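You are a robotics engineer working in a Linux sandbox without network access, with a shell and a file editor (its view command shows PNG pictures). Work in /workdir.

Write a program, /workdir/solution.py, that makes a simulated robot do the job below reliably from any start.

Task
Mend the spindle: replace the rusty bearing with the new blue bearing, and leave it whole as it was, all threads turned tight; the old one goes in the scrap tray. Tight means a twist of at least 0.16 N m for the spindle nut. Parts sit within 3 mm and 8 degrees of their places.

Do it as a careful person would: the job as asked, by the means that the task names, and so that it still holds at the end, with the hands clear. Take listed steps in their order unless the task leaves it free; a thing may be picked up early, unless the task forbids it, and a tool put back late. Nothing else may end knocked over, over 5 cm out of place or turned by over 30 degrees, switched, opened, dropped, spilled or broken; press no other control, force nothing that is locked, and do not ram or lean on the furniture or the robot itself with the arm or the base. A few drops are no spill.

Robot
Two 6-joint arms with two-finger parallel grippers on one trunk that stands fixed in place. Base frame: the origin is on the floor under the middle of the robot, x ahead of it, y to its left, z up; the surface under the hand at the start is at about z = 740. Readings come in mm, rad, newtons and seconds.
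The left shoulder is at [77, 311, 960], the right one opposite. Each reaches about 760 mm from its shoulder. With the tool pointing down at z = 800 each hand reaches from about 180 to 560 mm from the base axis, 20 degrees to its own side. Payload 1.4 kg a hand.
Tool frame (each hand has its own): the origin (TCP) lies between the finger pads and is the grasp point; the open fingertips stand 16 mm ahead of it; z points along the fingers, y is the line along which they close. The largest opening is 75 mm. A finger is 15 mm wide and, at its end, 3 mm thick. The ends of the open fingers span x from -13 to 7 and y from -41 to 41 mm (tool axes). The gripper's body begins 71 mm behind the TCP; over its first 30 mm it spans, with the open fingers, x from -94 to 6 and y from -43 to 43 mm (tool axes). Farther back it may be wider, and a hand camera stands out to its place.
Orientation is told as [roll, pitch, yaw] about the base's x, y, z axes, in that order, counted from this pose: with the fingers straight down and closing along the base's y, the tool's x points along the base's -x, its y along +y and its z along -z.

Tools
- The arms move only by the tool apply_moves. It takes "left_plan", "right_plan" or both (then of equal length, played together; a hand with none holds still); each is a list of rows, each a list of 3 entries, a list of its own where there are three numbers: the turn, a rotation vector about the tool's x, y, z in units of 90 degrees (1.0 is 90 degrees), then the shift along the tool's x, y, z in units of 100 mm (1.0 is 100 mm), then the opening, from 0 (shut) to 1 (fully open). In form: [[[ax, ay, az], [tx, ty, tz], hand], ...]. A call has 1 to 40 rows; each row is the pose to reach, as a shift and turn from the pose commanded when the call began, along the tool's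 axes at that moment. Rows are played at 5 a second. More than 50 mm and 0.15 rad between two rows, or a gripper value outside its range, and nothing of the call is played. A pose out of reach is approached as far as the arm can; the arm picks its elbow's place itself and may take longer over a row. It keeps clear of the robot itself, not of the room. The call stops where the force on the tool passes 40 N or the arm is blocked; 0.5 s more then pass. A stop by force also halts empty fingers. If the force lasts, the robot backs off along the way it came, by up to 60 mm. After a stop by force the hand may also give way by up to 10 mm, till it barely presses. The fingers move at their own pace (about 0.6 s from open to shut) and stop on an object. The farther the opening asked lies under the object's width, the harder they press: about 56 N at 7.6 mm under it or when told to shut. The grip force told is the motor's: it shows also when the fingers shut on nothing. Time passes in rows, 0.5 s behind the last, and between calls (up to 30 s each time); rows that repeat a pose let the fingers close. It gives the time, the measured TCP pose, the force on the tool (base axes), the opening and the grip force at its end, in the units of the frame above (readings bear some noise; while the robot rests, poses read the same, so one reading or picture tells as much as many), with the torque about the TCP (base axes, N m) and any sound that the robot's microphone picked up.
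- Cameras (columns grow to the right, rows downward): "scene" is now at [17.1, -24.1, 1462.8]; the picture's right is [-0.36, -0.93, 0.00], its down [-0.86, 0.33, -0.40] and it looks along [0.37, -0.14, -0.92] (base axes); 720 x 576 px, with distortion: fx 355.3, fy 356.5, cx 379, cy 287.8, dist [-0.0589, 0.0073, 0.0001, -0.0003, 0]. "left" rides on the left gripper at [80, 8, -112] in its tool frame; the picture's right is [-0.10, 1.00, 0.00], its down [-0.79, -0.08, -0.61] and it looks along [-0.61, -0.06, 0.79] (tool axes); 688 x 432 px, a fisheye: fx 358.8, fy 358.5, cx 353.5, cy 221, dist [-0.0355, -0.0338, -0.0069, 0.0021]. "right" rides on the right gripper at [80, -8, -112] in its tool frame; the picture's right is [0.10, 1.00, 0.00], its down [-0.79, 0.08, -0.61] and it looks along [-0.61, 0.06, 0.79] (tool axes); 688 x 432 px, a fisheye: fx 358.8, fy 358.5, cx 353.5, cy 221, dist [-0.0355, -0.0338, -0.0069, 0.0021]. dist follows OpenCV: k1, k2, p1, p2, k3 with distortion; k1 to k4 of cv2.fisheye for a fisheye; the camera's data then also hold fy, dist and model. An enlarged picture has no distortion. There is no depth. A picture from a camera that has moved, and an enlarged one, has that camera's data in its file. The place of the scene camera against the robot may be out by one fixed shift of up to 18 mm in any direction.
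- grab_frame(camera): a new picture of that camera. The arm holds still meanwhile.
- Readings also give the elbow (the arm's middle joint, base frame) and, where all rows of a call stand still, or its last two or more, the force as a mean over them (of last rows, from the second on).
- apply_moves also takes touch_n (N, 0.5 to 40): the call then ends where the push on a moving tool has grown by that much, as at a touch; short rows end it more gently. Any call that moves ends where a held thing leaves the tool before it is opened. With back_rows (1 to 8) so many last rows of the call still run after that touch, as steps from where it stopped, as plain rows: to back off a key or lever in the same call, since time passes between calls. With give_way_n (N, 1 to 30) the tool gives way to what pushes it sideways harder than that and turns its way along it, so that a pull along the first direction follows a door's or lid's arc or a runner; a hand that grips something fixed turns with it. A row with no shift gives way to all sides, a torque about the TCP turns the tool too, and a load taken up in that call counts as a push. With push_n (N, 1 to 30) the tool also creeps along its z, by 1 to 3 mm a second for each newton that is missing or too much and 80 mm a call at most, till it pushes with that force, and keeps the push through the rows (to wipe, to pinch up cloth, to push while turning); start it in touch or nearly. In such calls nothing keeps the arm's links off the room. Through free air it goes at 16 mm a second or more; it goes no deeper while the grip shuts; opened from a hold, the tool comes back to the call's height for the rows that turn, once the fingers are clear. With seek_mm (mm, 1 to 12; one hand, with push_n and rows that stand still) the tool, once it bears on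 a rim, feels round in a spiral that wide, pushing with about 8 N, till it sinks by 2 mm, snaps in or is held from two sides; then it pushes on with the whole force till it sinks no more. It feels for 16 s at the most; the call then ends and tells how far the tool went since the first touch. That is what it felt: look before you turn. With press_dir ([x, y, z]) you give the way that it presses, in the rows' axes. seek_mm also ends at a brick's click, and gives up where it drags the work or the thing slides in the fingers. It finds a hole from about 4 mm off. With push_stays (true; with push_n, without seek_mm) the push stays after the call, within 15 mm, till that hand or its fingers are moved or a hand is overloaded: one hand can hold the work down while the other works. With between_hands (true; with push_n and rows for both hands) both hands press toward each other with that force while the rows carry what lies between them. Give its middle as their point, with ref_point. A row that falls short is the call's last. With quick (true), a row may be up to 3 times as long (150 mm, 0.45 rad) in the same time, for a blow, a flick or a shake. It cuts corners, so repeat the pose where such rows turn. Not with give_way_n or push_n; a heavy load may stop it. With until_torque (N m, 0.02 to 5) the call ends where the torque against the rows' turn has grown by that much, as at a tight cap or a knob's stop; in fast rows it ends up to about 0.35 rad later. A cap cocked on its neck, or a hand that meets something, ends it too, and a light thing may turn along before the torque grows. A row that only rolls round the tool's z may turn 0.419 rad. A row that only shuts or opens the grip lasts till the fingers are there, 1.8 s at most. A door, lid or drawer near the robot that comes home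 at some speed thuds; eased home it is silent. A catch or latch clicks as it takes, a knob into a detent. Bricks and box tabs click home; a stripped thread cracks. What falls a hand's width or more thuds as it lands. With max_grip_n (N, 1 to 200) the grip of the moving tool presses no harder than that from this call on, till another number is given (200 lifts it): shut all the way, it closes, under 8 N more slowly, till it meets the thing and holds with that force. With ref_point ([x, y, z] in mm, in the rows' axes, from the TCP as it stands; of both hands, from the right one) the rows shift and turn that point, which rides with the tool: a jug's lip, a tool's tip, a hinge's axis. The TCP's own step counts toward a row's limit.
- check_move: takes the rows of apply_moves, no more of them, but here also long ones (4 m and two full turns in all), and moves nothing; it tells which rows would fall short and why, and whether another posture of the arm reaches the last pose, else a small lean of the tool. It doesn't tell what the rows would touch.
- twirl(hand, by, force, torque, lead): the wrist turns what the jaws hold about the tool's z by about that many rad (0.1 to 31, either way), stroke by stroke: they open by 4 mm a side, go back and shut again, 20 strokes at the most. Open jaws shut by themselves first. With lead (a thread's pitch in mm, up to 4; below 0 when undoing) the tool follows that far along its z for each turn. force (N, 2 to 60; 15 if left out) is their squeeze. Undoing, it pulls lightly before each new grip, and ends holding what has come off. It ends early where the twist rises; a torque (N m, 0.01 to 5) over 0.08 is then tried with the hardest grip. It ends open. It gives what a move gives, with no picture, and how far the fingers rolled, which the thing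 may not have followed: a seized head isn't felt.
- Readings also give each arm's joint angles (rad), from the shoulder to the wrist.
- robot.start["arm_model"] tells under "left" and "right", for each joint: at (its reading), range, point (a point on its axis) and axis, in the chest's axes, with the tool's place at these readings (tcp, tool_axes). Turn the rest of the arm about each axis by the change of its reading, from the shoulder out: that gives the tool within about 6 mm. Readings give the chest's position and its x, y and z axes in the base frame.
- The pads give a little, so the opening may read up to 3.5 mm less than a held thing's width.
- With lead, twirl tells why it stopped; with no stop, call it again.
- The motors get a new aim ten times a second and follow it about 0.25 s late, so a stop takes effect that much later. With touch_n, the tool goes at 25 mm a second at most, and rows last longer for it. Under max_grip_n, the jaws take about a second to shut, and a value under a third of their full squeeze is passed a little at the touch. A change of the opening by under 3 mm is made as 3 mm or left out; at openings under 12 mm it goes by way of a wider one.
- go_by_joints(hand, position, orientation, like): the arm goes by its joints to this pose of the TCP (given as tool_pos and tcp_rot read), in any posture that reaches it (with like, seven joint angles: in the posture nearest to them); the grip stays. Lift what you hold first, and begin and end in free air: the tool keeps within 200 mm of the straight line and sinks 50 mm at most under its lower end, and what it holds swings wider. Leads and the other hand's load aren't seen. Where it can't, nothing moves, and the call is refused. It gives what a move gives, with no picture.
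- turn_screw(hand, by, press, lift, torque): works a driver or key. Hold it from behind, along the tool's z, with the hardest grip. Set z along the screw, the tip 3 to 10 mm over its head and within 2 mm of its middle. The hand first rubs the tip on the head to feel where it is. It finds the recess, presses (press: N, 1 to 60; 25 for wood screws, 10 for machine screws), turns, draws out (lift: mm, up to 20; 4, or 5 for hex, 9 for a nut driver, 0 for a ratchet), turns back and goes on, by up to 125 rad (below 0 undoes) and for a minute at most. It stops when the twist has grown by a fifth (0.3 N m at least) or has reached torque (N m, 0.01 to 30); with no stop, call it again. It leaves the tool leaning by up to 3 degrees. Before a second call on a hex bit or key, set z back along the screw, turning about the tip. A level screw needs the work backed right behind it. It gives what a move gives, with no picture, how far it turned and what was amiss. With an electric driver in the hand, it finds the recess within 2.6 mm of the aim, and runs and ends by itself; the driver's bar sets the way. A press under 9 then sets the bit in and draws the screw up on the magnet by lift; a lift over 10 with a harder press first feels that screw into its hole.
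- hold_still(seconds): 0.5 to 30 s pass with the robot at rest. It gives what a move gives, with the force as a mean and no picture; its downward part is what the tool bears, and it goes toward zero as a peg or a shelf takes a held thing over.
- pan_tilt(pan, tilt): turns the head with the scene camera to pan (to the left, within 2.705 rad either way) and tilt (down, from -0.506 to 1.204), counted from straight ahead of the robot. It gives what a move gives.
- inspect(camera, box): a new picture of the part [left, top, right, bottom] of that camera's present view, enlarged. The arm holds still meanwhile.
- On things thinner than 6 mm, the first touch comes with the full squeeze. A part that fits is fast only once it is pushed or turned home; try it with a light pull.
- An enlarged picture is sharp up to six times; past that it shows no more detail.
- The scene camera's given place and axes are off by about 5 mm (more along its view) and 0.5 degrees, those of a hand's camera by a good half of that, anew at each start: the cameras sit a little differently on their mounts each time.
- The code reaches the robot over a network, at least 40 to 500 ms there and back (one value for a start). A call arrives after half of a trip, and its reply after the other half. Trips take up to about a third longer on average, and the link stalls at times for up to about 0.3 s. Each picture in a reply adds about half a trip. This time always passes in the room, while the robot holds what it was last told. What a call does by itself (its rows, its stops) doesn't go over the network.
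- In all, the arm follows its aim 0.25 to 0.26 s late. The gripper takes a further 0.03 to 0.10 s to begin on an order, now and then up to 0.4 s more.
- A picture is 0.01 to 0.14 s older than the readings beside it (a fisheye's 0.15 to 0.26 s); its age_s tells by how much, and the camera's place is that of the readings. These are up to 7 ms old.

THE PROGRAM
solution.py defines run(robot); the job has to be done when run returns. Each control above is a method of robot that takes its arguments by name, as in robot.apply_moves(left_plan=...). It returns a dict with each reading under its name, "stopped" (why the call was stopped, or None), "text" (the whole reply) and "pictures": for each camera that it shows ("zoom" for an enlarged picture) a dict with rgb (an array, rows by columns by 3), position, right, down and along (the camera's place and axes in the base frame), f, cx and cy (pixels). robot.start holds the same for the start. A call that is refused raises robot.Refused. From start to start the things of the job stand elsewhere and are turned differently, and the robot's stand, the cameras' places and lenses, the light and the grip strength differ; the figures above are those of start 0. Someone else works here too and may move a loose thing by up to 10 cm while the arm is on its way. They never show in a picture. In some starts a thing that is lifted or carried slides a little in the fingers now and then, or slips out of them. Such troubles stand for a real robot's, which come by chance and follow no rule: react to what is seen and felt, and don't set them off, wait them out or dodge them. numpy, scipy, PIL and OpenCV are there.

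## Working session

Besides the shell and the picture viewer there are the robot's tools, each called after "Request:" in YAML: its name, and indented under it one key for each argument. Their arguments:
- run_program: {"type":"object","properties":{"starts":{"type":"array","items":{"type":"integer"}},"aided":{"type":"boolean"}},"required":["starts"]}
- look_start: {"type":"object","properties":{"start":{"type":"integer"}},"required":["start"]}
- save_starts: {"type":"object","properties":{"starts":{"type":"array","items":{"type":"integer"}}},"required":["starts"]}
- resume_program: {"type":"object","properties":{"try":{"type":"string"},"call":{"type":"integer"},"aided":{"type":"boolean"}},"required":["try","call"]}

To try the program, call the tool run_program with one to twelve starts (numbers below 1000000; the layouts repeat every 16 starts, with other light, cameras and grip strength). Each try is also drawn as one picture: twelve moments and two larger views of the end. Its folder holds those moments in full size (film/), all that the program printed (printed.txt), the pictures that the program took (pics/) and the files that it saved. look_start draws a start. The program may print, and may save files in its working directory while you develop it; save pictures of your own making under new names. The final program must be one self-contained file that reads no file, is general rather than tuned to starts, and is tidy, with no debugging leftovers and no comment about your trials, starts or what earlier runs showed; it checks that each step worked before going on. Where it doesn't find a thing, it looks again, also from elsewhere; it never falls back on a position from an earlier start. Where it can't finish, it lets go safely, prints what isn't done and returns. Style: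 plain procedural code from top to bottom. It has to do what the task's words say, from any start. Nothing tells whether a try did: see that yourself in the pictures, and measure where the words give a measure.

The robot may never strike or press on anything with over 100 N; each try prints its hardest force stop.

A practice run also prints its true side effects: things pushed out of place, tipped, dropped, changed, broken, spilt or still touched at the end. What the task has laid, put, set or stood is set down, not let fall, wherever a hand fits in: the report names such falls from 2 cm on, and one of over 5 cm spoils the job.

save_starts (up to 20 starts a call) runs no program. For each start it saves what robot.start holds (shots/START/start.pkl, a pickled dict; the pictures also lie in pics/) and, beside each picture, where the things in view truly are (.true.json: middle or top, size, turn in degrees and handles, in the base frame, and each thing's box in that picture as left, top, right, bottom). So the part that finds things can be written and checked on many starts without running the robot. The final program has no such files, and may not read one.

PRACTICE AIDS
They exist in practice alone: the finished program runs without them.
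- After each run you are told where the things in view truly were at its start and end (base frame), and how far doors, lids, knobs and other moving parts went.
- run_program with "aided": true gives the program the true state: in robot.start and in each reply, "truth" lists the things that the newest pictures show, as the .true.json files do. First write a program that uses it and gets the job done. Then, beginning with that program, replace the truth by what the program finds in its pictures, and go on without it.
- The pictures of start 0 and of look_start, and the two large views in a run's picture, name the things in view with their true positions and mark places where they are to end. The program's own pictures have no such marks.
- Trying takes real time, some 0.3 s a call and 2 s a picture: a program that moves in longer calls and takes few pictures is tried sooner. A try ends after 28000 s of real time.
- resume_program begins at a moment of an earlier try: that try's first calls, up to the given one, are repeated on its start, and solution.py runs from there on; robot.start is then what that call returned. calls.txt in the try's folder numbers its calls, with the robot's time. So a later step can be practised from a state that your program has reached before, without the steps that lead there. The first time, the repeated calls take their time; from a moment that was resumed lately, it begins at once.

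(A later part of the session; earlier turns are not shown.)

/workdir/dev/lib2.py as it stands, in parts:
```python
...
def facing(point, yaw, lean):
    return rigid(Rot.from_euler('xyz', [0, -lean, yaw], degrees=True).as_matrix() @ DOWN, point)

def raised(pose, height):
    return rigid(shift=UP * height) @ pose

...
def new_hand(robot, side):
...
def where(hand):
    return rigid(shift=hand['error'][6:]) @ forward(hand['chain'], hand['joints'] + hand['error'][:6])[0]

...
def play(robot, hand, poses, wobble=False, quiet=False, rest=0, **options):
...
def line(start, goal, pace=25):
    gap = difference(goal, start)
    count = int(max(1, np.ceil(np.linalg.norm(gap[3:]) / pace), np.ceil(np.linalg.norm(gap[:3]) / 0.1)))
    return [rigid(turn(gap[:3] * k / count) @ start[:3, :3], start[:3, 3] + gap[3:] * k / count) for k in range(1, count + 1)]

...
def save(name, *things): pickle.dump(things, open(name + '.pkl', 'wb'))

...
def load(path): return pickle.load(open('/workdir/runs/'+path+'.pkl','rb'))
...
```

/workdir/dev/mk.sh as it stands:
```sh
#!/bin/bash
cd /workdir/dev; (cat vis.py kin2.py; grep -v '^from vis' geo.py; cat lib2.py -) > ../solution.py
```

```bash
cd /workdir; cut -c1-150 runs/020_start8/printed.txt | head -220
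```

```text
1111.1 move    [430.9 148.9 902.6] [ -0.5 -14.5  68.1] F [-3.  2. -2.] T [-0.08 -0.02 -0.08] w 30.3 35.5 
1117.3 settle  [429.9 149.6 897.6] [ -0.2 -14.4  68.3] F [-0. -1. -1.] T [ 0.03  0.05 -0.01] w 30.3 35.2 [1.9, 1.5][ -2.   1.  17. -11.  -3.   2.]
       in hand 0.77 [ 1.19 -0.18  0.2 ] [-0.   -0.19  0.  ]
       sight 0.75 chg [-0.3   0.27 -0.17] [-1.02 -0.39  0.23] left [-0.04  0.02  0.03] at [ -1.13  -0.85 157.8 ] err [ 6. -9.  6. 27. 29. 13.] [ 6.7 -
       foot [ -0.55   0.49 137.94] [0.07 0.02] 75.5
1127.2 settle  [430.1 148.8 887.6] [ -0.3 -14.3  67.9] F [-1.  0. -2.] T [-0.05 -0.03  0.01] w 30.3 35.4 [2.0, 1.5, 0.8][ -3.   2.  17. -10.  -3.   4.
       foot [  0.76   0.18 127.75] [-0.12 -0.02] 75.2
1130.9 move    [429.9 149.2 883.3] [ -0.5 -14.1  68. ] F [-5.  1.  0.] T [ 0.04 -0.01  0.04] w 30.3 35.0 
       foot [  0.62   0.5  123.41] [-0.29  0.17] 75.3
       truth spindle nut [430.0, 150.0, 871.0] -100.0 0 [32.0, 32.0, 14.0] [864.0, 878.0]
1137.5 move    [430.5 151.  882.7] [   0.   -14.3 -111.4] F [1. 1. 2.] T [-0.11  0.08  0.08] w 30.3 36.1 
       foot [ -0.03  -0.44 122.85] [-0.12  0.13] -104.0
       truth spindle nut [430.0, 150.0, 870.0] 82.0 0 [32.0, 32.0, 14.0] [863.0, 877.0]
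1138.9 move    [429.5 152.1 883.8] [  -0.3  -14.2 -111.3] F [-4.  2. -9.] T [-0.01 -0.05  0.11] w 30.3 35.5 
rise 1.1334834885017244
       truth spindle nut [430.0, 150.0, 870.0] 82.0 0 [32.0, 32.0, 14.0] [863.0, 877.0]
1140.3 move    [430.8 151.8 882.5] [  -0.   -14.2 -111.7] F [5. 0. 6.] T [0.01 0.27 0.09] w 30.3 35.6 
       truth spindle nut [430.0, 150.0, 870.0] 82.0 0 [32.0, 32.0, 14.0] [863.0, 877.0]
1142.1 jaws    [431.  152.5 882.9] [   0.   -14.2 -111.5] F [ 1.  0. -0.] T [-0.04  0.01 -0.01] w 56.2 0.0 
1148.4 move    [431.9 149.7 887.7] [ -0.4 -11.3  68. ] F [-7.  3. -1.] T [-0.03 -0.04 -0.05] w 56.2 0.0 
1154.7 settle  [430.6 149.7 884.1] [ -0.2 -11.1  67.8] F [ 2. -1. -1.] T [-0.02  0.06  0.01] w 56.2 0.0 [1.7, 1.1][ -3.   4.  17. -11.  -3.   5.]
1156.8 jaws    [429.9 149.7 884.8] [ -0.  -11.   67.9] F [-2.  0.  0.] T [-0.03 -0.02 -0.04] w 30.3 35.9 
1163.1 move    [430.  149.6 884.1] [   0.   -11.2 -111.4] F [-0.  1.  0.] T [0.03 0.2  0.08] w 30.3 36.4 
       truth belt pulley [430.0, 150.0, 841.0] -88.0 0 [50.0, 50.0, 23.0] [830.0, 853.0]
       truth spindle nut [430.0, 150.0, 869.0] -97.0 0 [32.0, 32.0, 14.0] [862.0, 876.0]
1164.9 jaws    [430.2 150.4 884.3] [   0.1  -11.2 -111.3] F [-0.  0. -1.] T [ 0.   -0.06  0.03] w 56.2 0.0 
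1171.2 move    [434.4 148.9 886.3] [ -0.8 -11.3  68.1] F [-1.  1. -2.] T [-0.04 -0.06 -0.06] w 56.2 0.1 
1189.8 settle  [431.2 149.2 883.2] [ -0.2 -11.2  68.1] F [ 4. -1. -0.] T [-0.07  0.05 -0.04] w 56.2 0.1 [3.2, 1.8, 1.6, 1.6, 2.1, 1.7][ -4.   5.  17. 
1191.9 jaws    [430.2 150.2 883.1] [  0.1 -11.1  68.1] F [-1.  1.  0.] T [ 0.02 -0.01  0.02] w 30.3 35.8 
1198.2 move    [429.7 149.2 881.7] [  -0.2  -11.1 -111.7] F [-2.  1.  0.] T [-0.13 -0.24  0.1 ] w 30.3 35.9 
       truth belt pulley [430.0, 150.0, 841.0] -88.0 0 [50.0, 50.0, 23.0] [830.0, 853.0]
       truth spindle nut [430.0, 150.0, 868.0] 84.0 0 [32.0, 32.0, 14.0] [861.0, 875.0]
1200.0 jaws    [429.9 149.7 882. ] [  -0.2  -11.1 -111.6] F [-2.  1. -1.] T [-0.01 -0.01 -0.02] w 56.2 0.0 
1206.3 move    [433.3 149.4 884.8] [ -0.7 -11.1  68.1] F [-1. -0.  0.] T [-0.04 -0.01 -0.05] w 56.2 0.0 
1224.8 settle  [432.7 148.8 883.9] [ -0.6 -10.9  67.9] F [-5.  2. -1.] T [ 0.01 -0.01 -0.03] w 56.2 0.1 [1.1, 2.1, 2.0, 2.7, 2.0, 3.5][ -1.   4.  17. 
1226.9 jaws    [430.  149.2 885.7] [  0.2 -10.9  67.8] F [-4.  2.  0.] T [-0.03 -0.01  0.01] w 30.3 35.4 
1233.2 move    [429.9 149.5 884.3] [   0.1  -11.1 -111.3] F [-1.  2.  3.] T [-0.11  0.02  0.09] w 30.3 35.8 
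       truth belt pulley [430.0, 150.0, 841.0] -88.0 0 [50.0, 50.0, 23.0] [830.0, 853.0]
       truth spindle nut [430.0, 150.0, 867.0] -95.0 0 [32.0, 32.0, 14.0] [860.0, 874.0]
1235.0 jaws    [430.  149.8 885. ] [   0.1  -11.  -111. ] F [-1.  2. -0.] T [ 0.    0.04 -0.03] w 56.2 0.1 
1241.3 move    [432.2 148.3 885.4] [ -0.9 -11.   68.1] F [-3.  0.  0.] T [-0.03 -0.03 -0.09] w 56.2 0.0 
1247.5 settle  [430.4 149.3 881.1] [ -0.1 -11.   67.7] F [1. 1. 1.] T [-0.01  0.04 -0.01] w 56.2 0.1 [3.6, 1.0][ -3.   6.  17. -11.  -5.   5.]
1249.6 jaws    [429.9 148.9 881.1] [ -0.  -10.9  67.7] F [-0. -0.  0.] T [-0.03  0.   -0.06] w 30.3 35.6 
1255.9 move    [429.9 149.6 879.9] [  -0.2  -10.9 -111.6] F [-7.  3. -0.] T [0.02 0.18 0.11] w 30.3 35.1 
       truth belt pulley [430.0, 150.0, 841.0] -88.0 0 [50.0, 50.0, 23.0] [830.0, 853.0]
       truth spindle nut [430.0, 150.0, 866.0] 85.0 0 [32.0, 32.0, 14.0] [859.0, 873.0]
1257.8 jaws    [430.  150.2 880.2] [  -0.2  -11.  -111.5] F [-4.  1. -1.] T [ 0.01 -0.01 -0.02] w 56.2 0.1 
1264.1 move    [433.1 148.9 883.5] [ -0.5 -11.2  67.9] F [ 0. -1.  0.] T [-0.06  0.05 -0.05] w 56.2 0.2 
1267.2 settle  [429.2 150.3 879.3] [  0.2 -10.9  67.7] F [-3.  2. -1.] T [-0.03  0.01 -0.05] w 56.2 0.1 [1.0][ -3.   6.  17. -11.  -4.   6.]
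1269.3 jaws    [430.1 150.4 880.3] [ -0.  -10.9  67.9] F [-1. -0. -0.] T [-0.04 -0.07  0.01] w 30.3 35.7 
1275.6 move    [429.4 149.2 878.9] [  -0.2  -11.2 -111.6] F [-4.  1. -0.] T [ 0.03 -0.04  0.09] w 30.3 35.7 
       truth belt pulley [430.0, 150.0, 841.0] -88.0 0 [50.0, 50.0, 23.0] [830.0, 853.0]
       truth spindle nut [430.0, 150.0, 865.0] -95.0 0 [32.0, 32.0, 14.0] [858.0, 872.0]
1277.4 jaws    [430.2 149.5 880.3] [  -0.1  -11.2 -111.4] F [-4.  1. -2.] T [-0.03 -0.05  0.03] w 56.2 0.1 
1283.7 move    [432.3 149.5 882.8] [ -0.4 -11.   68.2] F [ 1. -1.  0.] T [-0.07  0.02 -0.04] w 56.2 0.1 
1302.3 settle  [429.3 150.1 879.7] [ -0.  -11.   67.8] F [-0.  1. -1.] T [-0.05  0.02  0.01] w 56.2 0.1 [1.7, 2.3, 1.5, 2.0, 1.9, 1.1][ -3.   5.  17. 
1304.4 jaws    [430.  149.9 879.9] [ -0.1 -11.   67.9] F [ 3. -0.  0.] T [-0.04  0.05  0.01] w 30.3 36.4 
1310.7 move    [429.9 149.2 878.6] [  -0.2  -11.1 -111.5] F [-1.  1.  0.] T [-0.04 -0.11  0.04] w 30.3 36.2 
       truth belt pulley [430.0, 150.0, 841.0] -88.0 0 [50.0, 50.0, 23.0] [830.0, 853.0]
       truth spindle nut [430.0, 150.0, 865.0] 85.0 0 [32.0, 32.0, 14.0] [858.0, 872.0]
1313.0 jaws    [430.  149.7 878.9] [  -0.2  -11.1 -111.5] F [-1.  1. -1.] T [-0.05  0.   -0.03] w 56.2 0.1 
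1319.5 move    [432.2 149.6 881.7] [ -0.6 -11.1  68.1] F [ 0.  0. -0.] T [-0.04  0.03 -0.08] w 56.2 0.0 
1328.8 settle  [430.2 149.8 878.4] [ -0.1 -11.   67.8] F [ 0.  1. -1.] T [-0.02  0.06 -0.01] w 56.2 0.0 [2.9, 1.8, 0.7][ -5.   5.  17. -11.  -4.   4.]
1330.8 jaws    [430.3 150.3 878.5] [ -0.1 -11.   67.8] F [ 0.  0. -0.] T [-0.03 -0.03  0.02] w 30.3 35.3 
1337.2 move    [429.6 148.7 877.3] [   0.1  -11.4 -111.3] F [-3.  1.  1.] T [0.14 0.18 0.08] w 30.3 35.4 
       truth belt pulley [430.0, 150.0, 841.0] -88.0 0 [50.0, 50.0, 23.0] [830.0, 853.0]
       truth spindle nut [430.0, 150.0, 864.0] -95.0 0 [32.0, 32.0, 14.0] [857.0, 871.0]
1339.0 jaws    [430.7 150.  878.9] [   0.1  -11.4 -111. ] F [-3.  0. -1.] T [-0.03 -0.01  0.02] w 56.2 0.1 
1345.3 move    [432.1 149.7 880.5] [ -0.3 -11.1  68.2] F [-6.  3. -2.] T [-0.07 -0.03 -0.08] w 56.2 0.1 
1351.5 settle  [429.1 150.3 876.8] [  0.2 -11.1  67.7] F [ 2.  0. -1.] T [-0.06  0.   -0.02] w 56.2 0.0 [3.0, 1.0][ -4.   3.  17. -11.  -3.   5.]
1353.6 jaws    [429.8 149.4 877.2] [ -0.1 -11.1  67.8] F [ 2. -1. -1.] T [-0.04 -0.01  0.02] w 30.3 35.5 
1359.9 move    [429.7 149.5 876. ] [  -0.2  -11.2 -111.6] F [-6.  2.  1.] T [-0.1  -0.28  0.12] w 30.3 34.8 
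       truth belt pulley [430.0, 150.0, 841.0] -88.0 0 [50.0, 50.0, 23.0] [830.0, 853.0]
       truth spindle nut [430.0, 150.0, 863.0] 85.0 0 [32.0, 32.0, 14.0] [856.0, 870.0]
1361.7 jaws    [430.  149.9 876.4] [  -0.2  -11.2 -111.6] F [-2.  1. -0.] T [-0.07 -0.01 -0.03] w 56.2 0.1 
1368.0 move    [433.2 150.1 881.4] [ -0.8 -11.1  68.3] F [-5.  1. -0.] T [-0.08 -0.03 -0.04] w 56.2 0.0 
1377.3 settle  [430.8 150.3 876.9] [ -0.2 -11.   67.8] F [ 0.  1. -1.] T [ 0.    0.   -0.03] w 56.2 0.0 [2.9, 2.8, 1.1][ -2.   4.  17. -11.  -3.   5.]
1379.4 jaws    [430.2 150.1 877.2] [ -0.  -11.   67.8] F [-3.  1. -0.] T [-0.08 -0.09 -0.01] w 30.3 35.1 
1385.9 move    [429.8 149.6 876. ] [  -0.2  -10.9 -111.7] F [-2.  1.  0.] T [0.   0.1  0.02] w 30.3 35.3 
       truth belt pulley [430.0, 150.0, 841.0] -88.0 0 [50.0, 50.0, 23.0] [830.0, 853.0]
       truth spindle nut [430.0, 150.0, 862.0] -95.0 0 [32.0, 32.0, 14.0] [855.0, 869.0]
1387.7 jaws    [430.1 149.9 876.5] [  -0.1  -10.9 -111.7] F [-0.  2.  0.] T [0.01 0.04 0.03] w 56.2 0.1 
1394.0 move    [432.6 148.9 879.9] [ -0.6 -11.   68.2] F [-2.  1. -2.] T [-0.04 -0.02 -0.07] w 56.2 0.1 
1406.3 settle  [430.5 149.5 876.5] [ -0.1 -11.   68.2] F [-3.  1.  0.] T [-0.05 -0.02  0.04] w 56.2 0.0 [2.6, 2.5, 1.7, 1.2][ -3.   4.  17. -11.  -3. 
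1408.4 jaws    [429.8 149.3 877.2] [  0.1 -10.9  68.1] F [-3.  1.  0.] T [-0.05 -0.08  0.01] w 30.3 35.4 
1409.5 move    [430.  149.  877.5] [ -0.1 -10.8  55.2] F [ 7. -3.  2.] T [0.09 0.09 0.11] w 30.3 35.8 
      lag -0.13 -0.35
       truth spindle nut [430.0, 150.0, 862.0] -108.0 0 [32.0, 32.0, 14.0] [855.0, 869.0]
1410.9 move    [429.8 148.7 877.5] [  0.1 -10.9  42.5] F [ 4. -2. -0.] T [-0.1   0.    0.09] w 30.3 35.8 
      lag -0.31 -0.72
       truth spindle nut [430.0, 150.0, 862.0] -120.0 0 [32.0, 32.0, 14.0] [855.0, 869.0]
1412.3 move    [429.7 148.7 877.3] [ -0.  -10.8  29.4] F [ 4. -1. -1.] T [0.09 0.1  0.09] w 30.3 35.4 
      lag 0.0 -0.43
       truth spindle nut [430.0, 150.0, 862.0] -134.0 0 [32.0, 32.0, 14.0] [855.0, 869.0]
1413.7 move    [429.7 148.8 877.3] [ -0.  -10.8  16.7] F [ 5. -2.  2.] T [0.06 0.07 0.15] w 30.3 35.7 
      lag -0.16 -0.62
       truth spindle nut [430.0, 150.0, 862.0] -146.0 0 [32.0, 32.0, 14.0] [855.0, 869.0]
1415.0 move    [429.7 148.9 877.3] [ -0.1 -10.8   3.6] F [ 5. -2.  1.] T [0.02 0.07 0.1 ] w 30.3 35.4 
      lag 0.01 -0.46
       truth spindle nut [430.0, 150.0, 862.0] -159.0 0 [32.0, 32.0, 14.0] [855.0, 869.0]
1416.4 move    [429.7 148.9 877.4] [ -0.1 -10.9  -9.3] F [ 6. -2.  1.] T [0.04 0.12 0.11] w 30.3 35.5 
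      lag 0.06 -0.41
       truth spindle nut [430.0, 150.0, 862.0] -172.0 0 [32.0, 32.0, 14.0] [855.0, 869.0]
1417.7 move    [429.5 149.  876.8] [ -0.2 -10.8 -22.1] F [ 2. -0.  3.] T [0.04 0.18 0.13] w 30.3 35.2 
      lag 0.06 -0.41
       truth spindle nut [430.0, 150.0, 862.0] 175.0 0 [32.0, 32.0, 14.0] [855.0, 869.0]
1419.1 move    [429.7 149.3 876.6] [ -0.3 -10.8 -34.8] F [-4.  2.  0.] T [-0.09 -0.04  0.1 ] w 30.3 35.7 
      lag -0.05 -0.52
       truth spindle nut [430.0, 150.0, 861.0] 162.0 0 [32.0, 32.0, 14.0] [854.0, 868.0]
1420.5 move    [429.8 149.5 876.7] [ -0.4 -11.1 -47.6] F [-2.  0. -0.] T [ 0.05 -0.13  0.1 ] w 30.3 35.7 
      lag -0.11 -0.57
       truth spindle nut [430.0, 150.0, 861.0] 149.0 0 [32.0, 32.0, 14.0] [854.0, 868.0]
1421.9 move    [429.8 149.2 876.6] [ -0.4 -11.2 -60. ] F [ 2. -0.  2.] T [0.03 0.07 0.1 ] w 30.3 35.6 
      lag -0.55 -0.99
       truth spindle nut [430.0, 150.0, 861.0] 137.0 0 [32.0, 32.0, 14.0] [854.0, 868.0]
1423.4 move    [429.5 149.7 876.4] [ -0.3 -11.2 -73. ] F [-6.  2.  0.] T [ 0.01 -0.05  0.06] w 30.3 35.8 
      lag -0.4 -0.83
       truth spindle nut [430.0, 150.0, 861.0] 124.0 0 [32.0, 32.0, 14.0] [854.0, 868.0]
1424.7 move    [429.7 149.6 876.3] [ -0.2 -11.3 -86.1] F [-6.  3. -2.] T [ 0.02 -0.02  0.06] w 30.3 35.4 
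      lag -0.2 -0.61
       truth spindle nut [430.0, 150.0, 861.0] 111.0 0 [32.0, 32.0, 14.0] [854.0, 868.0]
1426.1 move    [429.7 149.9 876.4] [  0.  -11.1 -99.1] F [-5.  2.  0.] T [0.11 0.15 0.1 ] w 30.3 35.6 
      lag -0.07 -0.45
       truth spindle nut [430.0, 150.0, 861.0] 97.0 0 [32.0, 32.0, 14.0] [854.0, 868.0]
1427.5 move    [429.4 149.7 876.1] [   0.1  -11.  -111.8] F [-5.  2.  0.] T [0.11 0.08 0.13] w 30.3 34.6 
      lag -0.3 -0.65
       truth spindle nut [430.0, 150.0, 861.0] 85.0 0 [32.0, 32.0, 14.0] [854.0, 868.0]
       truth belt pulley [430.0, 150.0, 841.0] -88.0 0 [50.0, 50.0, 23.0] [830.0, 853.0]
       truth spindle nut [430.0, 150.0, 861.0] 85.0 0 [32.0, 32.0, 14.0] [854.0, 868.0]
1429.5 jaws    [429.8 150.5 876.6] [   0.1  -10.9 -111.7] F [-1.  1. -1.] T [-0.04 -0.02  0.01] w 56.2 0.0 
1435.8 move    [433.  149.3 878.6] [ -0.7 -11.2  67.9] F [-2.  1.  0.] T [-0.07 -0.03 -0.03] w 56.2 0.0 
1445.2 settle  [430.1 149.8 874.8] [ -0.  -11.1  68. ] F [ 1. -0.  0.] T [-0.02  0.02  0.  ] w 56.2 0.1 [3.8, 2.5, 0.5][ -4.   5.  17. -11.  -2.   3.]
1447.3 jaws    [430.1 150.1 874.9] [ -0.  -11.1  68. ] F [-2.  1.  0.] T [-0.05 -0.04 -0.02] w 30.3 35.9 
1448.4 move    [430.1 149.1 875. ] [  0.  -10.9  55. ] F [ 6. -2.  1.] T [ 0.06 -0.01  0.05] w 30.3 35.0 
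      lag 0.03 -0.19
       truth spindle nut [430.0, 150.0, 861.0] 72.0 0 [32.0, 32.0, 14.0] [854.0, 868.0]
1449.8 move    [430.1 149.1 874.9] [  0.1 -10.9  42.4] F [ 5. -1.  0.] T [0.04 0.05 0.09] w 30.3 35.5 
      lag -0.25 -0.5
       truth spindle nut [430.0, 150.0, 861.0] 59.0 0 [32.0, 32.0, 14.0] [854.0, 868.0]
1451.2 move    [430.1 149.  875. ] [ -0.  -10.8  29.9] F [ 3. -2. -2.] T [0.03 0.05 0.11] w 30.3 35.6 
      lag -0.51 -0.78
       truth spindle nut [430.0, 150.0, 861.0] 47.0 0 [32.0, 32.0, 14.0] [854.0, 868.0]
1452.5 move    [430.4 149.4 875. ] [ -0.1 -10.7  16.7] F [ 6. -3.  2.] T [0.13 0.04 0.13] w 30.3 35.7 
      lag -0.21 -0.5
       truth spindle nut [430.0, 150.0, 861.0] 33.0 0 [32.0, 32.0, 14.0] [854.0, 868.0]
1453.9 move    [430.  148.9 875. ] [ -0.2 -10.9   4.1] F [ 5. -1. -1.] T [0.13 0.09 0.09] w 30.3 35.5 
      lag -0.43 -0.73
       truth spindle nut [430.0, 150.0, 861.0] 21.0 0 [32.0, 32.0, 14.0] [854.0, 868.0]
1455.2 move    [430.1 149.  874.9] [ -0.3 -10.8  -8.6] F [ 3. -2. -1.] T [0.14 0.03 0.17] w 30.3 35.8 
      lag -0.54 -0.84
       truth spindle nut [430.0, 150.0, 861.0] 8.0 0 [32.0, 32.0, 14.0] [854.0, 868.0]
1456.6 move    [430.  148.8 874.6] [ -0.5 -11.  -20.8] F [ 2. -2. -0.] T [0.21 0.02 0.24] w 30.3 35.2 
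      lag -1.2 -1.5
       truth spindle nut [430.0, 150.0, 861.0] -4.0 0 [32.0, 32.0, 14.0] [854.0, 868.0]
1458.0 move    [429.9 148.6 874.7] [ -0.5 -11.1 -32.9] F [ 3. -1. -1.] T [-0.02  0.02  0.36] w 30.3 35.5 
      lag -1.9 -2.19
       truth spindle nut [430.0, 150.0, 861.0] -16.0 0 [32.0, 32.0, 14.0] [854.0, 868.0]
1459.3 move    [430.5 148.4 874.6] [ -0.8 -11.5 -44.7] F [ 1. -2. -0.] T [ 0.04 -0.11  0.48] w 31.1 39.3 
      lag -2.9 -3.18
       truth spindle nut [430.0, 150.0, 861.0] -17.0 0 [32.0, 32.0, 14.0] [854.0, 868.0]
1460.7 move    [429.7 149.1 874. ] [ -0.2 -11.  -59.8] F [-1.  1. -0.] T [ 0.04 -0.11  0.23] w 30.3 36.2 
      lag -0.8 -1.08
       truth spindle nut [430.0, 150.0, 861.0] -17.0 0 [32.0, 32.0, 14.0] [854.0, 868.0]
1462.2 move    [429.  151.  874.5] [ -0.3 -11.  -70.4] F [-1. -1.  0.] T [ 0.04 -0.14  0.56] w 30.7 37.8 
      lag -3.08 -3.33
       truth spindle nut [430.0, 150.0, 861.0] -17.0 0 [32.0, 32.0, 14.0] [854.0, 868.0]
1463.7 move    [429.5 152.2 873.8] [ -0.5 -10.7 -84.8] F [-5.  2.  0.] T [ 0.04 -0.06  0.25] w 31.1 38.0 
      lag -1.45 -1.69
       truth spindle nut [430.0, 150.0, 861.0] -17.0 0 [32.0, 32.0, 14.0] [854.0, 868.0]
1465.0 move    [429.7 150.5 874.4] [ -0.3 -11.  -95.8] F [-3.  1. -1.] T [ 0.01 -0.09  0.53] w 30.3 36.2 
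      lag -3.38 -3.58
       truth spindle nut [430.0, 150.0, 861.0] -17.0 0 [32.0, 32.0, 14.0] [854.0, 868.0]
1466.4 move    [430.4 151.4 874.2] [  -0.1  -10.9 -110.1] F [1. 1. 0.] T [ 0.04 -0.04  0.37] w 31.1 39.8 
      lag -1.97 -2.16
       truth spindle nut [430.0, 150.0, 861.0] -17.0 0 [32.0, 32.0, 14.0] [854.0, 868.0]
       truth belt pulley [430.0, 150.0, 841.0] -88.0 0 [50.0, 50.0, 23.0] [830.0, 853.0]
       truth spindle nut [430.0, 150.0, 861.0] -17.0 0 [32.0, 32.0, 14.0] [854.0, 868.0]
1468.5 jaws    [430.7 151.6 874.4] [  -0.1  -10.8 -109.6] F [1. 0. 0.] T [-0.01  0.02  0.01] w 55.9 0.1 
1474.8 move    [432.2 149.  878. ] [ -0.4 -11.3  68. ] F [ 1. -0.  1.] T [-0.08  0.09 -0.1 ] w 55.9 0.0 
1484.1 settle  [429.7 150.  874.9] [  0.1 -11.1  68.1] F [-1. -0. -0.] T [-0.01  0.   -0.01] w 55.9 0.1 [2.3, 1.5, 1.0][ -4.   4.  17. -11.  -3.   2.]
1486.2 jaws    [429.9 149.5 875.4] [ -0.  -11.2  68.1] F [ 0. -0.  0.] T [-0.03  0.02  0.01] w 31.1 35.7 
1487.3 move    [430.  149.8 874.9] [ -0.  -10.8  57. ] F [-2.  0.  0.] T [0.06 0.07 0.4 ] w 30.3 33.3 
      lag -1.91 -2.07
       truth spindle nut [430.0, 150.0, 861.0] -17.0 0 [32.0, 32.0, 14.0] [854.0, 868.0]
1488.7 move    [430.8 149.7 875.2] [ -0.3 -11.2  44.7] F [ 3. -1. -0.] T [0.08 0.12 0.39] w 31.1 36.3 
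      lag -2.47 -2.82
       truth spindle nut [430.0, 150.0, 861.0] -17.0 0 [32.0, 32.0, 14.0] [854.0, 868.0]
1490.1 move    [431.2 149.6 875.3] [ -0.3 -11.2  29.8] F [ 5. -3.  4.] T [0.08 0.07 0.1 ] w 30.3 32.5 
      lag -0.34 -0.7
       truth spindle nut [430.0, 150.0, 861.0] -17.0 0 [32.0, 32.0, 14.0] [854.0, 868.0]
1491.5 move    [432.9 149.9 874.7] [ -0.4 -11.5  19.5] F [-4.  1.  0.] T [0.16 0.15 0.48] w 30.7 34.1 
      lag -2.89 -3.28
       truth spindle nut [430.0, 150.0, 861.0] -17.0 0 [32.0, 32.0, 14.0] [854.0, 868.0]
1493.0 move    [437.  149.2 875.5] [ -0.5 -12.6   5. ] F [ 6. -2.  3.] T [0.1  0.12 0.18] w 29.6 40.8 
      lag -1.27 -1.67
       truth spindle nut [430.0, 150.0, 861.0] -17.0 0 [32.0, 32.0, 14.0] [854.0, 868.0]
1494.7 move    [447.6 144.1 876.1] [ -0.5 -15.2  -9. ] F [-2.  2. -1.] T [-0.03 -0.02  0.  ] w 0.7 0.1 stopped in row 2 (left hand): the held thing le
      lag -0.08 0.0
       truth spindle nut [430.0, 150.0, 861.0] -17.0 0 [32.0, 32.0, 14.0] [854.0, 868.0]
Traceback (most recent call last):
  File "solution.py", line 554, in run
    play(robot,h,path[i:i+2]); print('      lag',np.degrees(difference(path[i+1],where(h))[2]).round(2), np.degrees(difference(h['aim'],h['read'])[2])
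    ~~~~^^^^^^^^^^^^^^^^^^^^^
  File "solution.py", line 390, in play
    reply = note(hand, robot.apply_moves(**{hand['side'] + '_plan': rows + rows[-1:] * rest}, **options))
                       ~~~~~~~~~~~~~~~~~^^^^^^^^^^^^^^^^^^^^^^^^^^^^^^^^^^^^^^^^^^^^^^^^^^^^^^^^^^^^^^^^
Refused: row 1 steps farther than a row can; nothing moved
```

```bash
cd /workdir; cat /tmp/mont.py; cat /tmp/v.py; python3 - <<'E'
import pickle,numpy as np
for s in range(16):
    d=pickle.load(open(f'shots/{s}/start.pkl','rb'))
    print(s,d['left_tool_pos'],d['left_tcp_rot'],d['right_tool_pos'],d['right_tcp_rot'],d['head pan, tilt'],d['chest position'],np.round(d['chest axes'][0],3))
print(d.keys()); print(d['pictures']['scene'].keys()); print(d['arm_model']['left']['range'],d['arm_model']['right']['range'])
E
ls shots
```

```text
import sys
from PIL import Image
import numpy as np
out=sys.argv[1]; cols=int(sys.argv[2]); fs=sys.argv[3:]
ims=[Image.open(f).convert('RGB') for f in fs]
w=max(i.width for i in ims); h=max(i.height for i in ims)
rows=(len(ims)+cols-1)//cols
M=Image.new('RGB',(w*cols,h*rows))
for k,i in enumerate(ims): M.paste(i,((k%cols)*w,(k//cols)*h))
if M.width>1500: M=M.resize((1500,int(M.height*1500/M.width)),Image.LANCZOS)
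M.save(out)
import sys,pickle; sys.path.insert(0,'/workdir/dev')
from dbg import *
run=sys.argv[1]; cols=int(sys.argv[2])
mont([pickle.load(open(f'/workdir/runs/{run}/v_{t}.pkl','rb'))[0]['rgb'] for t in sys.argv[3:]],cols)
0 [261.3, 462.5, 1022.7] [0.017, 0.0, 0.003] [296.4, -152.6, 1023.4] [0.009, 0.004, 0.003] [-0.365, 1.159] [-0.0, -0.1, 960.0] [1. 0. 0.]
1 [308.2, 248.3, 1023.4] [0.004, -0.002, 0.0] [397.2, -299.9, 884.0] [-0.01, -0.001, 0.014] [0.016, 1.019] [0.1, -0.1, 959.9] [1. 0. 0.]
2 [302.5, 310.1, 1023.6] [-0.009, -0.006, -0.002] [398.4, -298.8, 883.7] [-0.004, -0.007, 0.012] [0.367, 1.0] [-0.1, 0.0, 960.1] [1. 0. 0.]
3 [312.8, 285.8, 1024.5] [0.007, -0.005, 0.0] [396.2, -301.5, 883.8] [0.005, 0.002, 0.0] [0.501, 0.96] [-0.0, 0.0, 960.1] [1. 0. 0.]
4 [267.6, 452.0, 1021.4] [0.005, 0.002, 0.002] [291.2, -162.5, 1024.0] [0.009, 0.0, 0.003] [0.101, 1.044] [0.0, -0.0, 960.1] [1. 0. 0.]
5 [297.9, 150.2, 1024.5] [-0.009, -0.004, -0.002] [254.9, -101.0, 1023.6] [-0.002, -0.007, 0.005] [-0.134, 1.047] [0.1, 0.1, 960.1] [1. 0. 0.]
6 [282.4, 180.0, 1024.1] [0.002, -0.009, -0.005] [264.2, -65.6, 1023.5] [0.012, 0.0, 0.004] [0.056, 1.065] [0.1, 0.2, 960.2] [1. 0. 0.]
7 [221.1, 498.4, 1024.9] [0.021, -0.002, 0.005] [262.0, -74.1, 1024.3] [0.012, 0.003, 0.003] [0.265, 1.042] [0.2, 0.1, 960.1] [1. 0. 0.]
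8 [297.0, 261.8, 1023.5] [0.003, -0.006, 0.0] [265.1, -69.2, 1023.0] [-0.003, -0.005, 0.003] [0.199, 1.044] [0.3, 0.0, 960.1] [1. 0. 0.]
9 [252.7, 477.4, 1021.3] [0.014, 0.002, 0.009] [262.0, -73.5, 1024.1] [0.007, 0.003, 0.007] [-0.225, 0.899] [-0.0, 0.0, 959.9] [1. 0. 0.]
10 [285.4, 171.6, 1023.5] [0.014, 0.012, -0.003] [396.7, -299.3, 883.8] [-0.009, 0.002, 0.012] [-0.007, 1.093] [-0.1, -0.1, 960.2] [1. 0. 0.]
11 [300.7, 289.0, 1023.4] [-0.01, 0.0, 0.0] [397.7, -299.8, 883.9] [-0.007, -0.004, 0.012] [0.496, 0.892] [-0.0, 0.0, 960.1] [1. 0. 0.]
12 [215.8, 504.8, 1025.2] [0.023, -0.003, 0.003] [397.0, -301.7, 883.8] [0.002, 0.0, 0.0] [-0.159, 1.101] [-0.1, -0.1, 960.0] [1. 0. 0.]
13 [251.3, 107.2, 1024.5] [-0.01, 0.002, 0.002] [248.8, -115.9, 1023.4] [-0.005, -0.007, 0.005] [-0.209, 1.077] [-0.1, -0.0, 960.1] [1. 0. 0.]
14 [235.0, 493.1, 1022.3] [0.016, 0.002, 0.005] [393.9, -299.5, 884.1] [-0.007, 0.012, 0.011] [-0.038, 0.862] [-0.2, 0.1, 960.0] [1. 0. 0.]
15 [270.9, 450.9, 1021.1] [0.016, 0.002, 0.003] [247.2, -113.5, 1024.6] [0.012, 0.0, 0.002] [0.003, 1.051] [-0.0, -0.1, 959.9] [1. 0. 0.]
dict_keys(['stopped', 'text', 'clock', 'left_tool_pos', 'left_tcp_rot', 'left_force', 'left_wrist_torque', 'left_gripper_width', 'left_grip_force', 'left_joint angles', 'left_elbow', 'right_tool_pos', 'right_tcp_rot', 'right_force', 'right_wrist_torque', 'right_gripper_width', 'right_grip_force', 'right_joint angles', 'right_elbow', 'chest position', 'chest axes', 'head pan, tilt', 'pictures', 'arm_model'])
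dict_keys(['position', 'right', 'down', 'along', 'f', 'cx', 'cy', 'fy', 'dist', 'model', 'age_s', 'rgb'])
[[-2.58309, 3.01942], [-1.53589, 2.05949], [0.0, 0.0], [0.03491, 3.05433], [-1.53589, 1.53589], [0.03491, 3.10669], [-2.05949, 2.05949]] [[-2.58309, 3.01942], [-1.53589, 2.05949], [0.0, 0.0], [0.03491, 3.05433], [-1.53589, 1.53589], [0.03491, 3.10669], [-2.05949, 2.05949]]
0
1
10
11
12
13
14
15
2
3
4
5
6
7
8
9
```

View /workdir/start0/pics/000_scene.png

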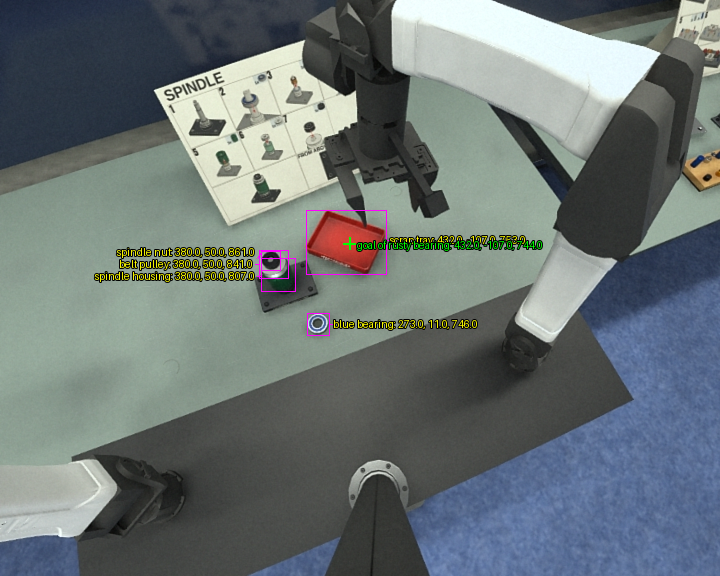

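```bash
cd /workdir/dev; grep -i -c crack ../runs/020_start8/*.txt; ./mk.sh <<'E'
def run(robot):
    for side,s in (('left',1),('right',-1)):
        h=new_hand(robot,side)
        w=where(h)
        play(robot,h,line(w,raised(w,1025-w[2,3]),40)+line(raised(w,1025-w[2,3]),facing((250,s*470,1025),s*20,0),40))
    r=robot.pan_tilt(pan=0.2,tilt=1.05)
    print(r['pictures'].keys(), r['text'])
    pics=[robot.grab_frame(camera='scene')['pictures']['scene']]
    for box in ((0,0,720,576),(60,120,420,408),(300,120,660,408),(240,200,480,392)):
        pics.append(robot.inspect(camera='scene',box=list(box))['pictures']['zoom'])
        print(pics[-1]['rgb'].shape,{k:v for k,v in pics[-1].items() if k!='rgb'})
    save('survey',pics,robot.start.get('truth'))
E
```

```text
../runs/020_start8/calls.txt:0
../runs/020_start8/printed.txt:0
```

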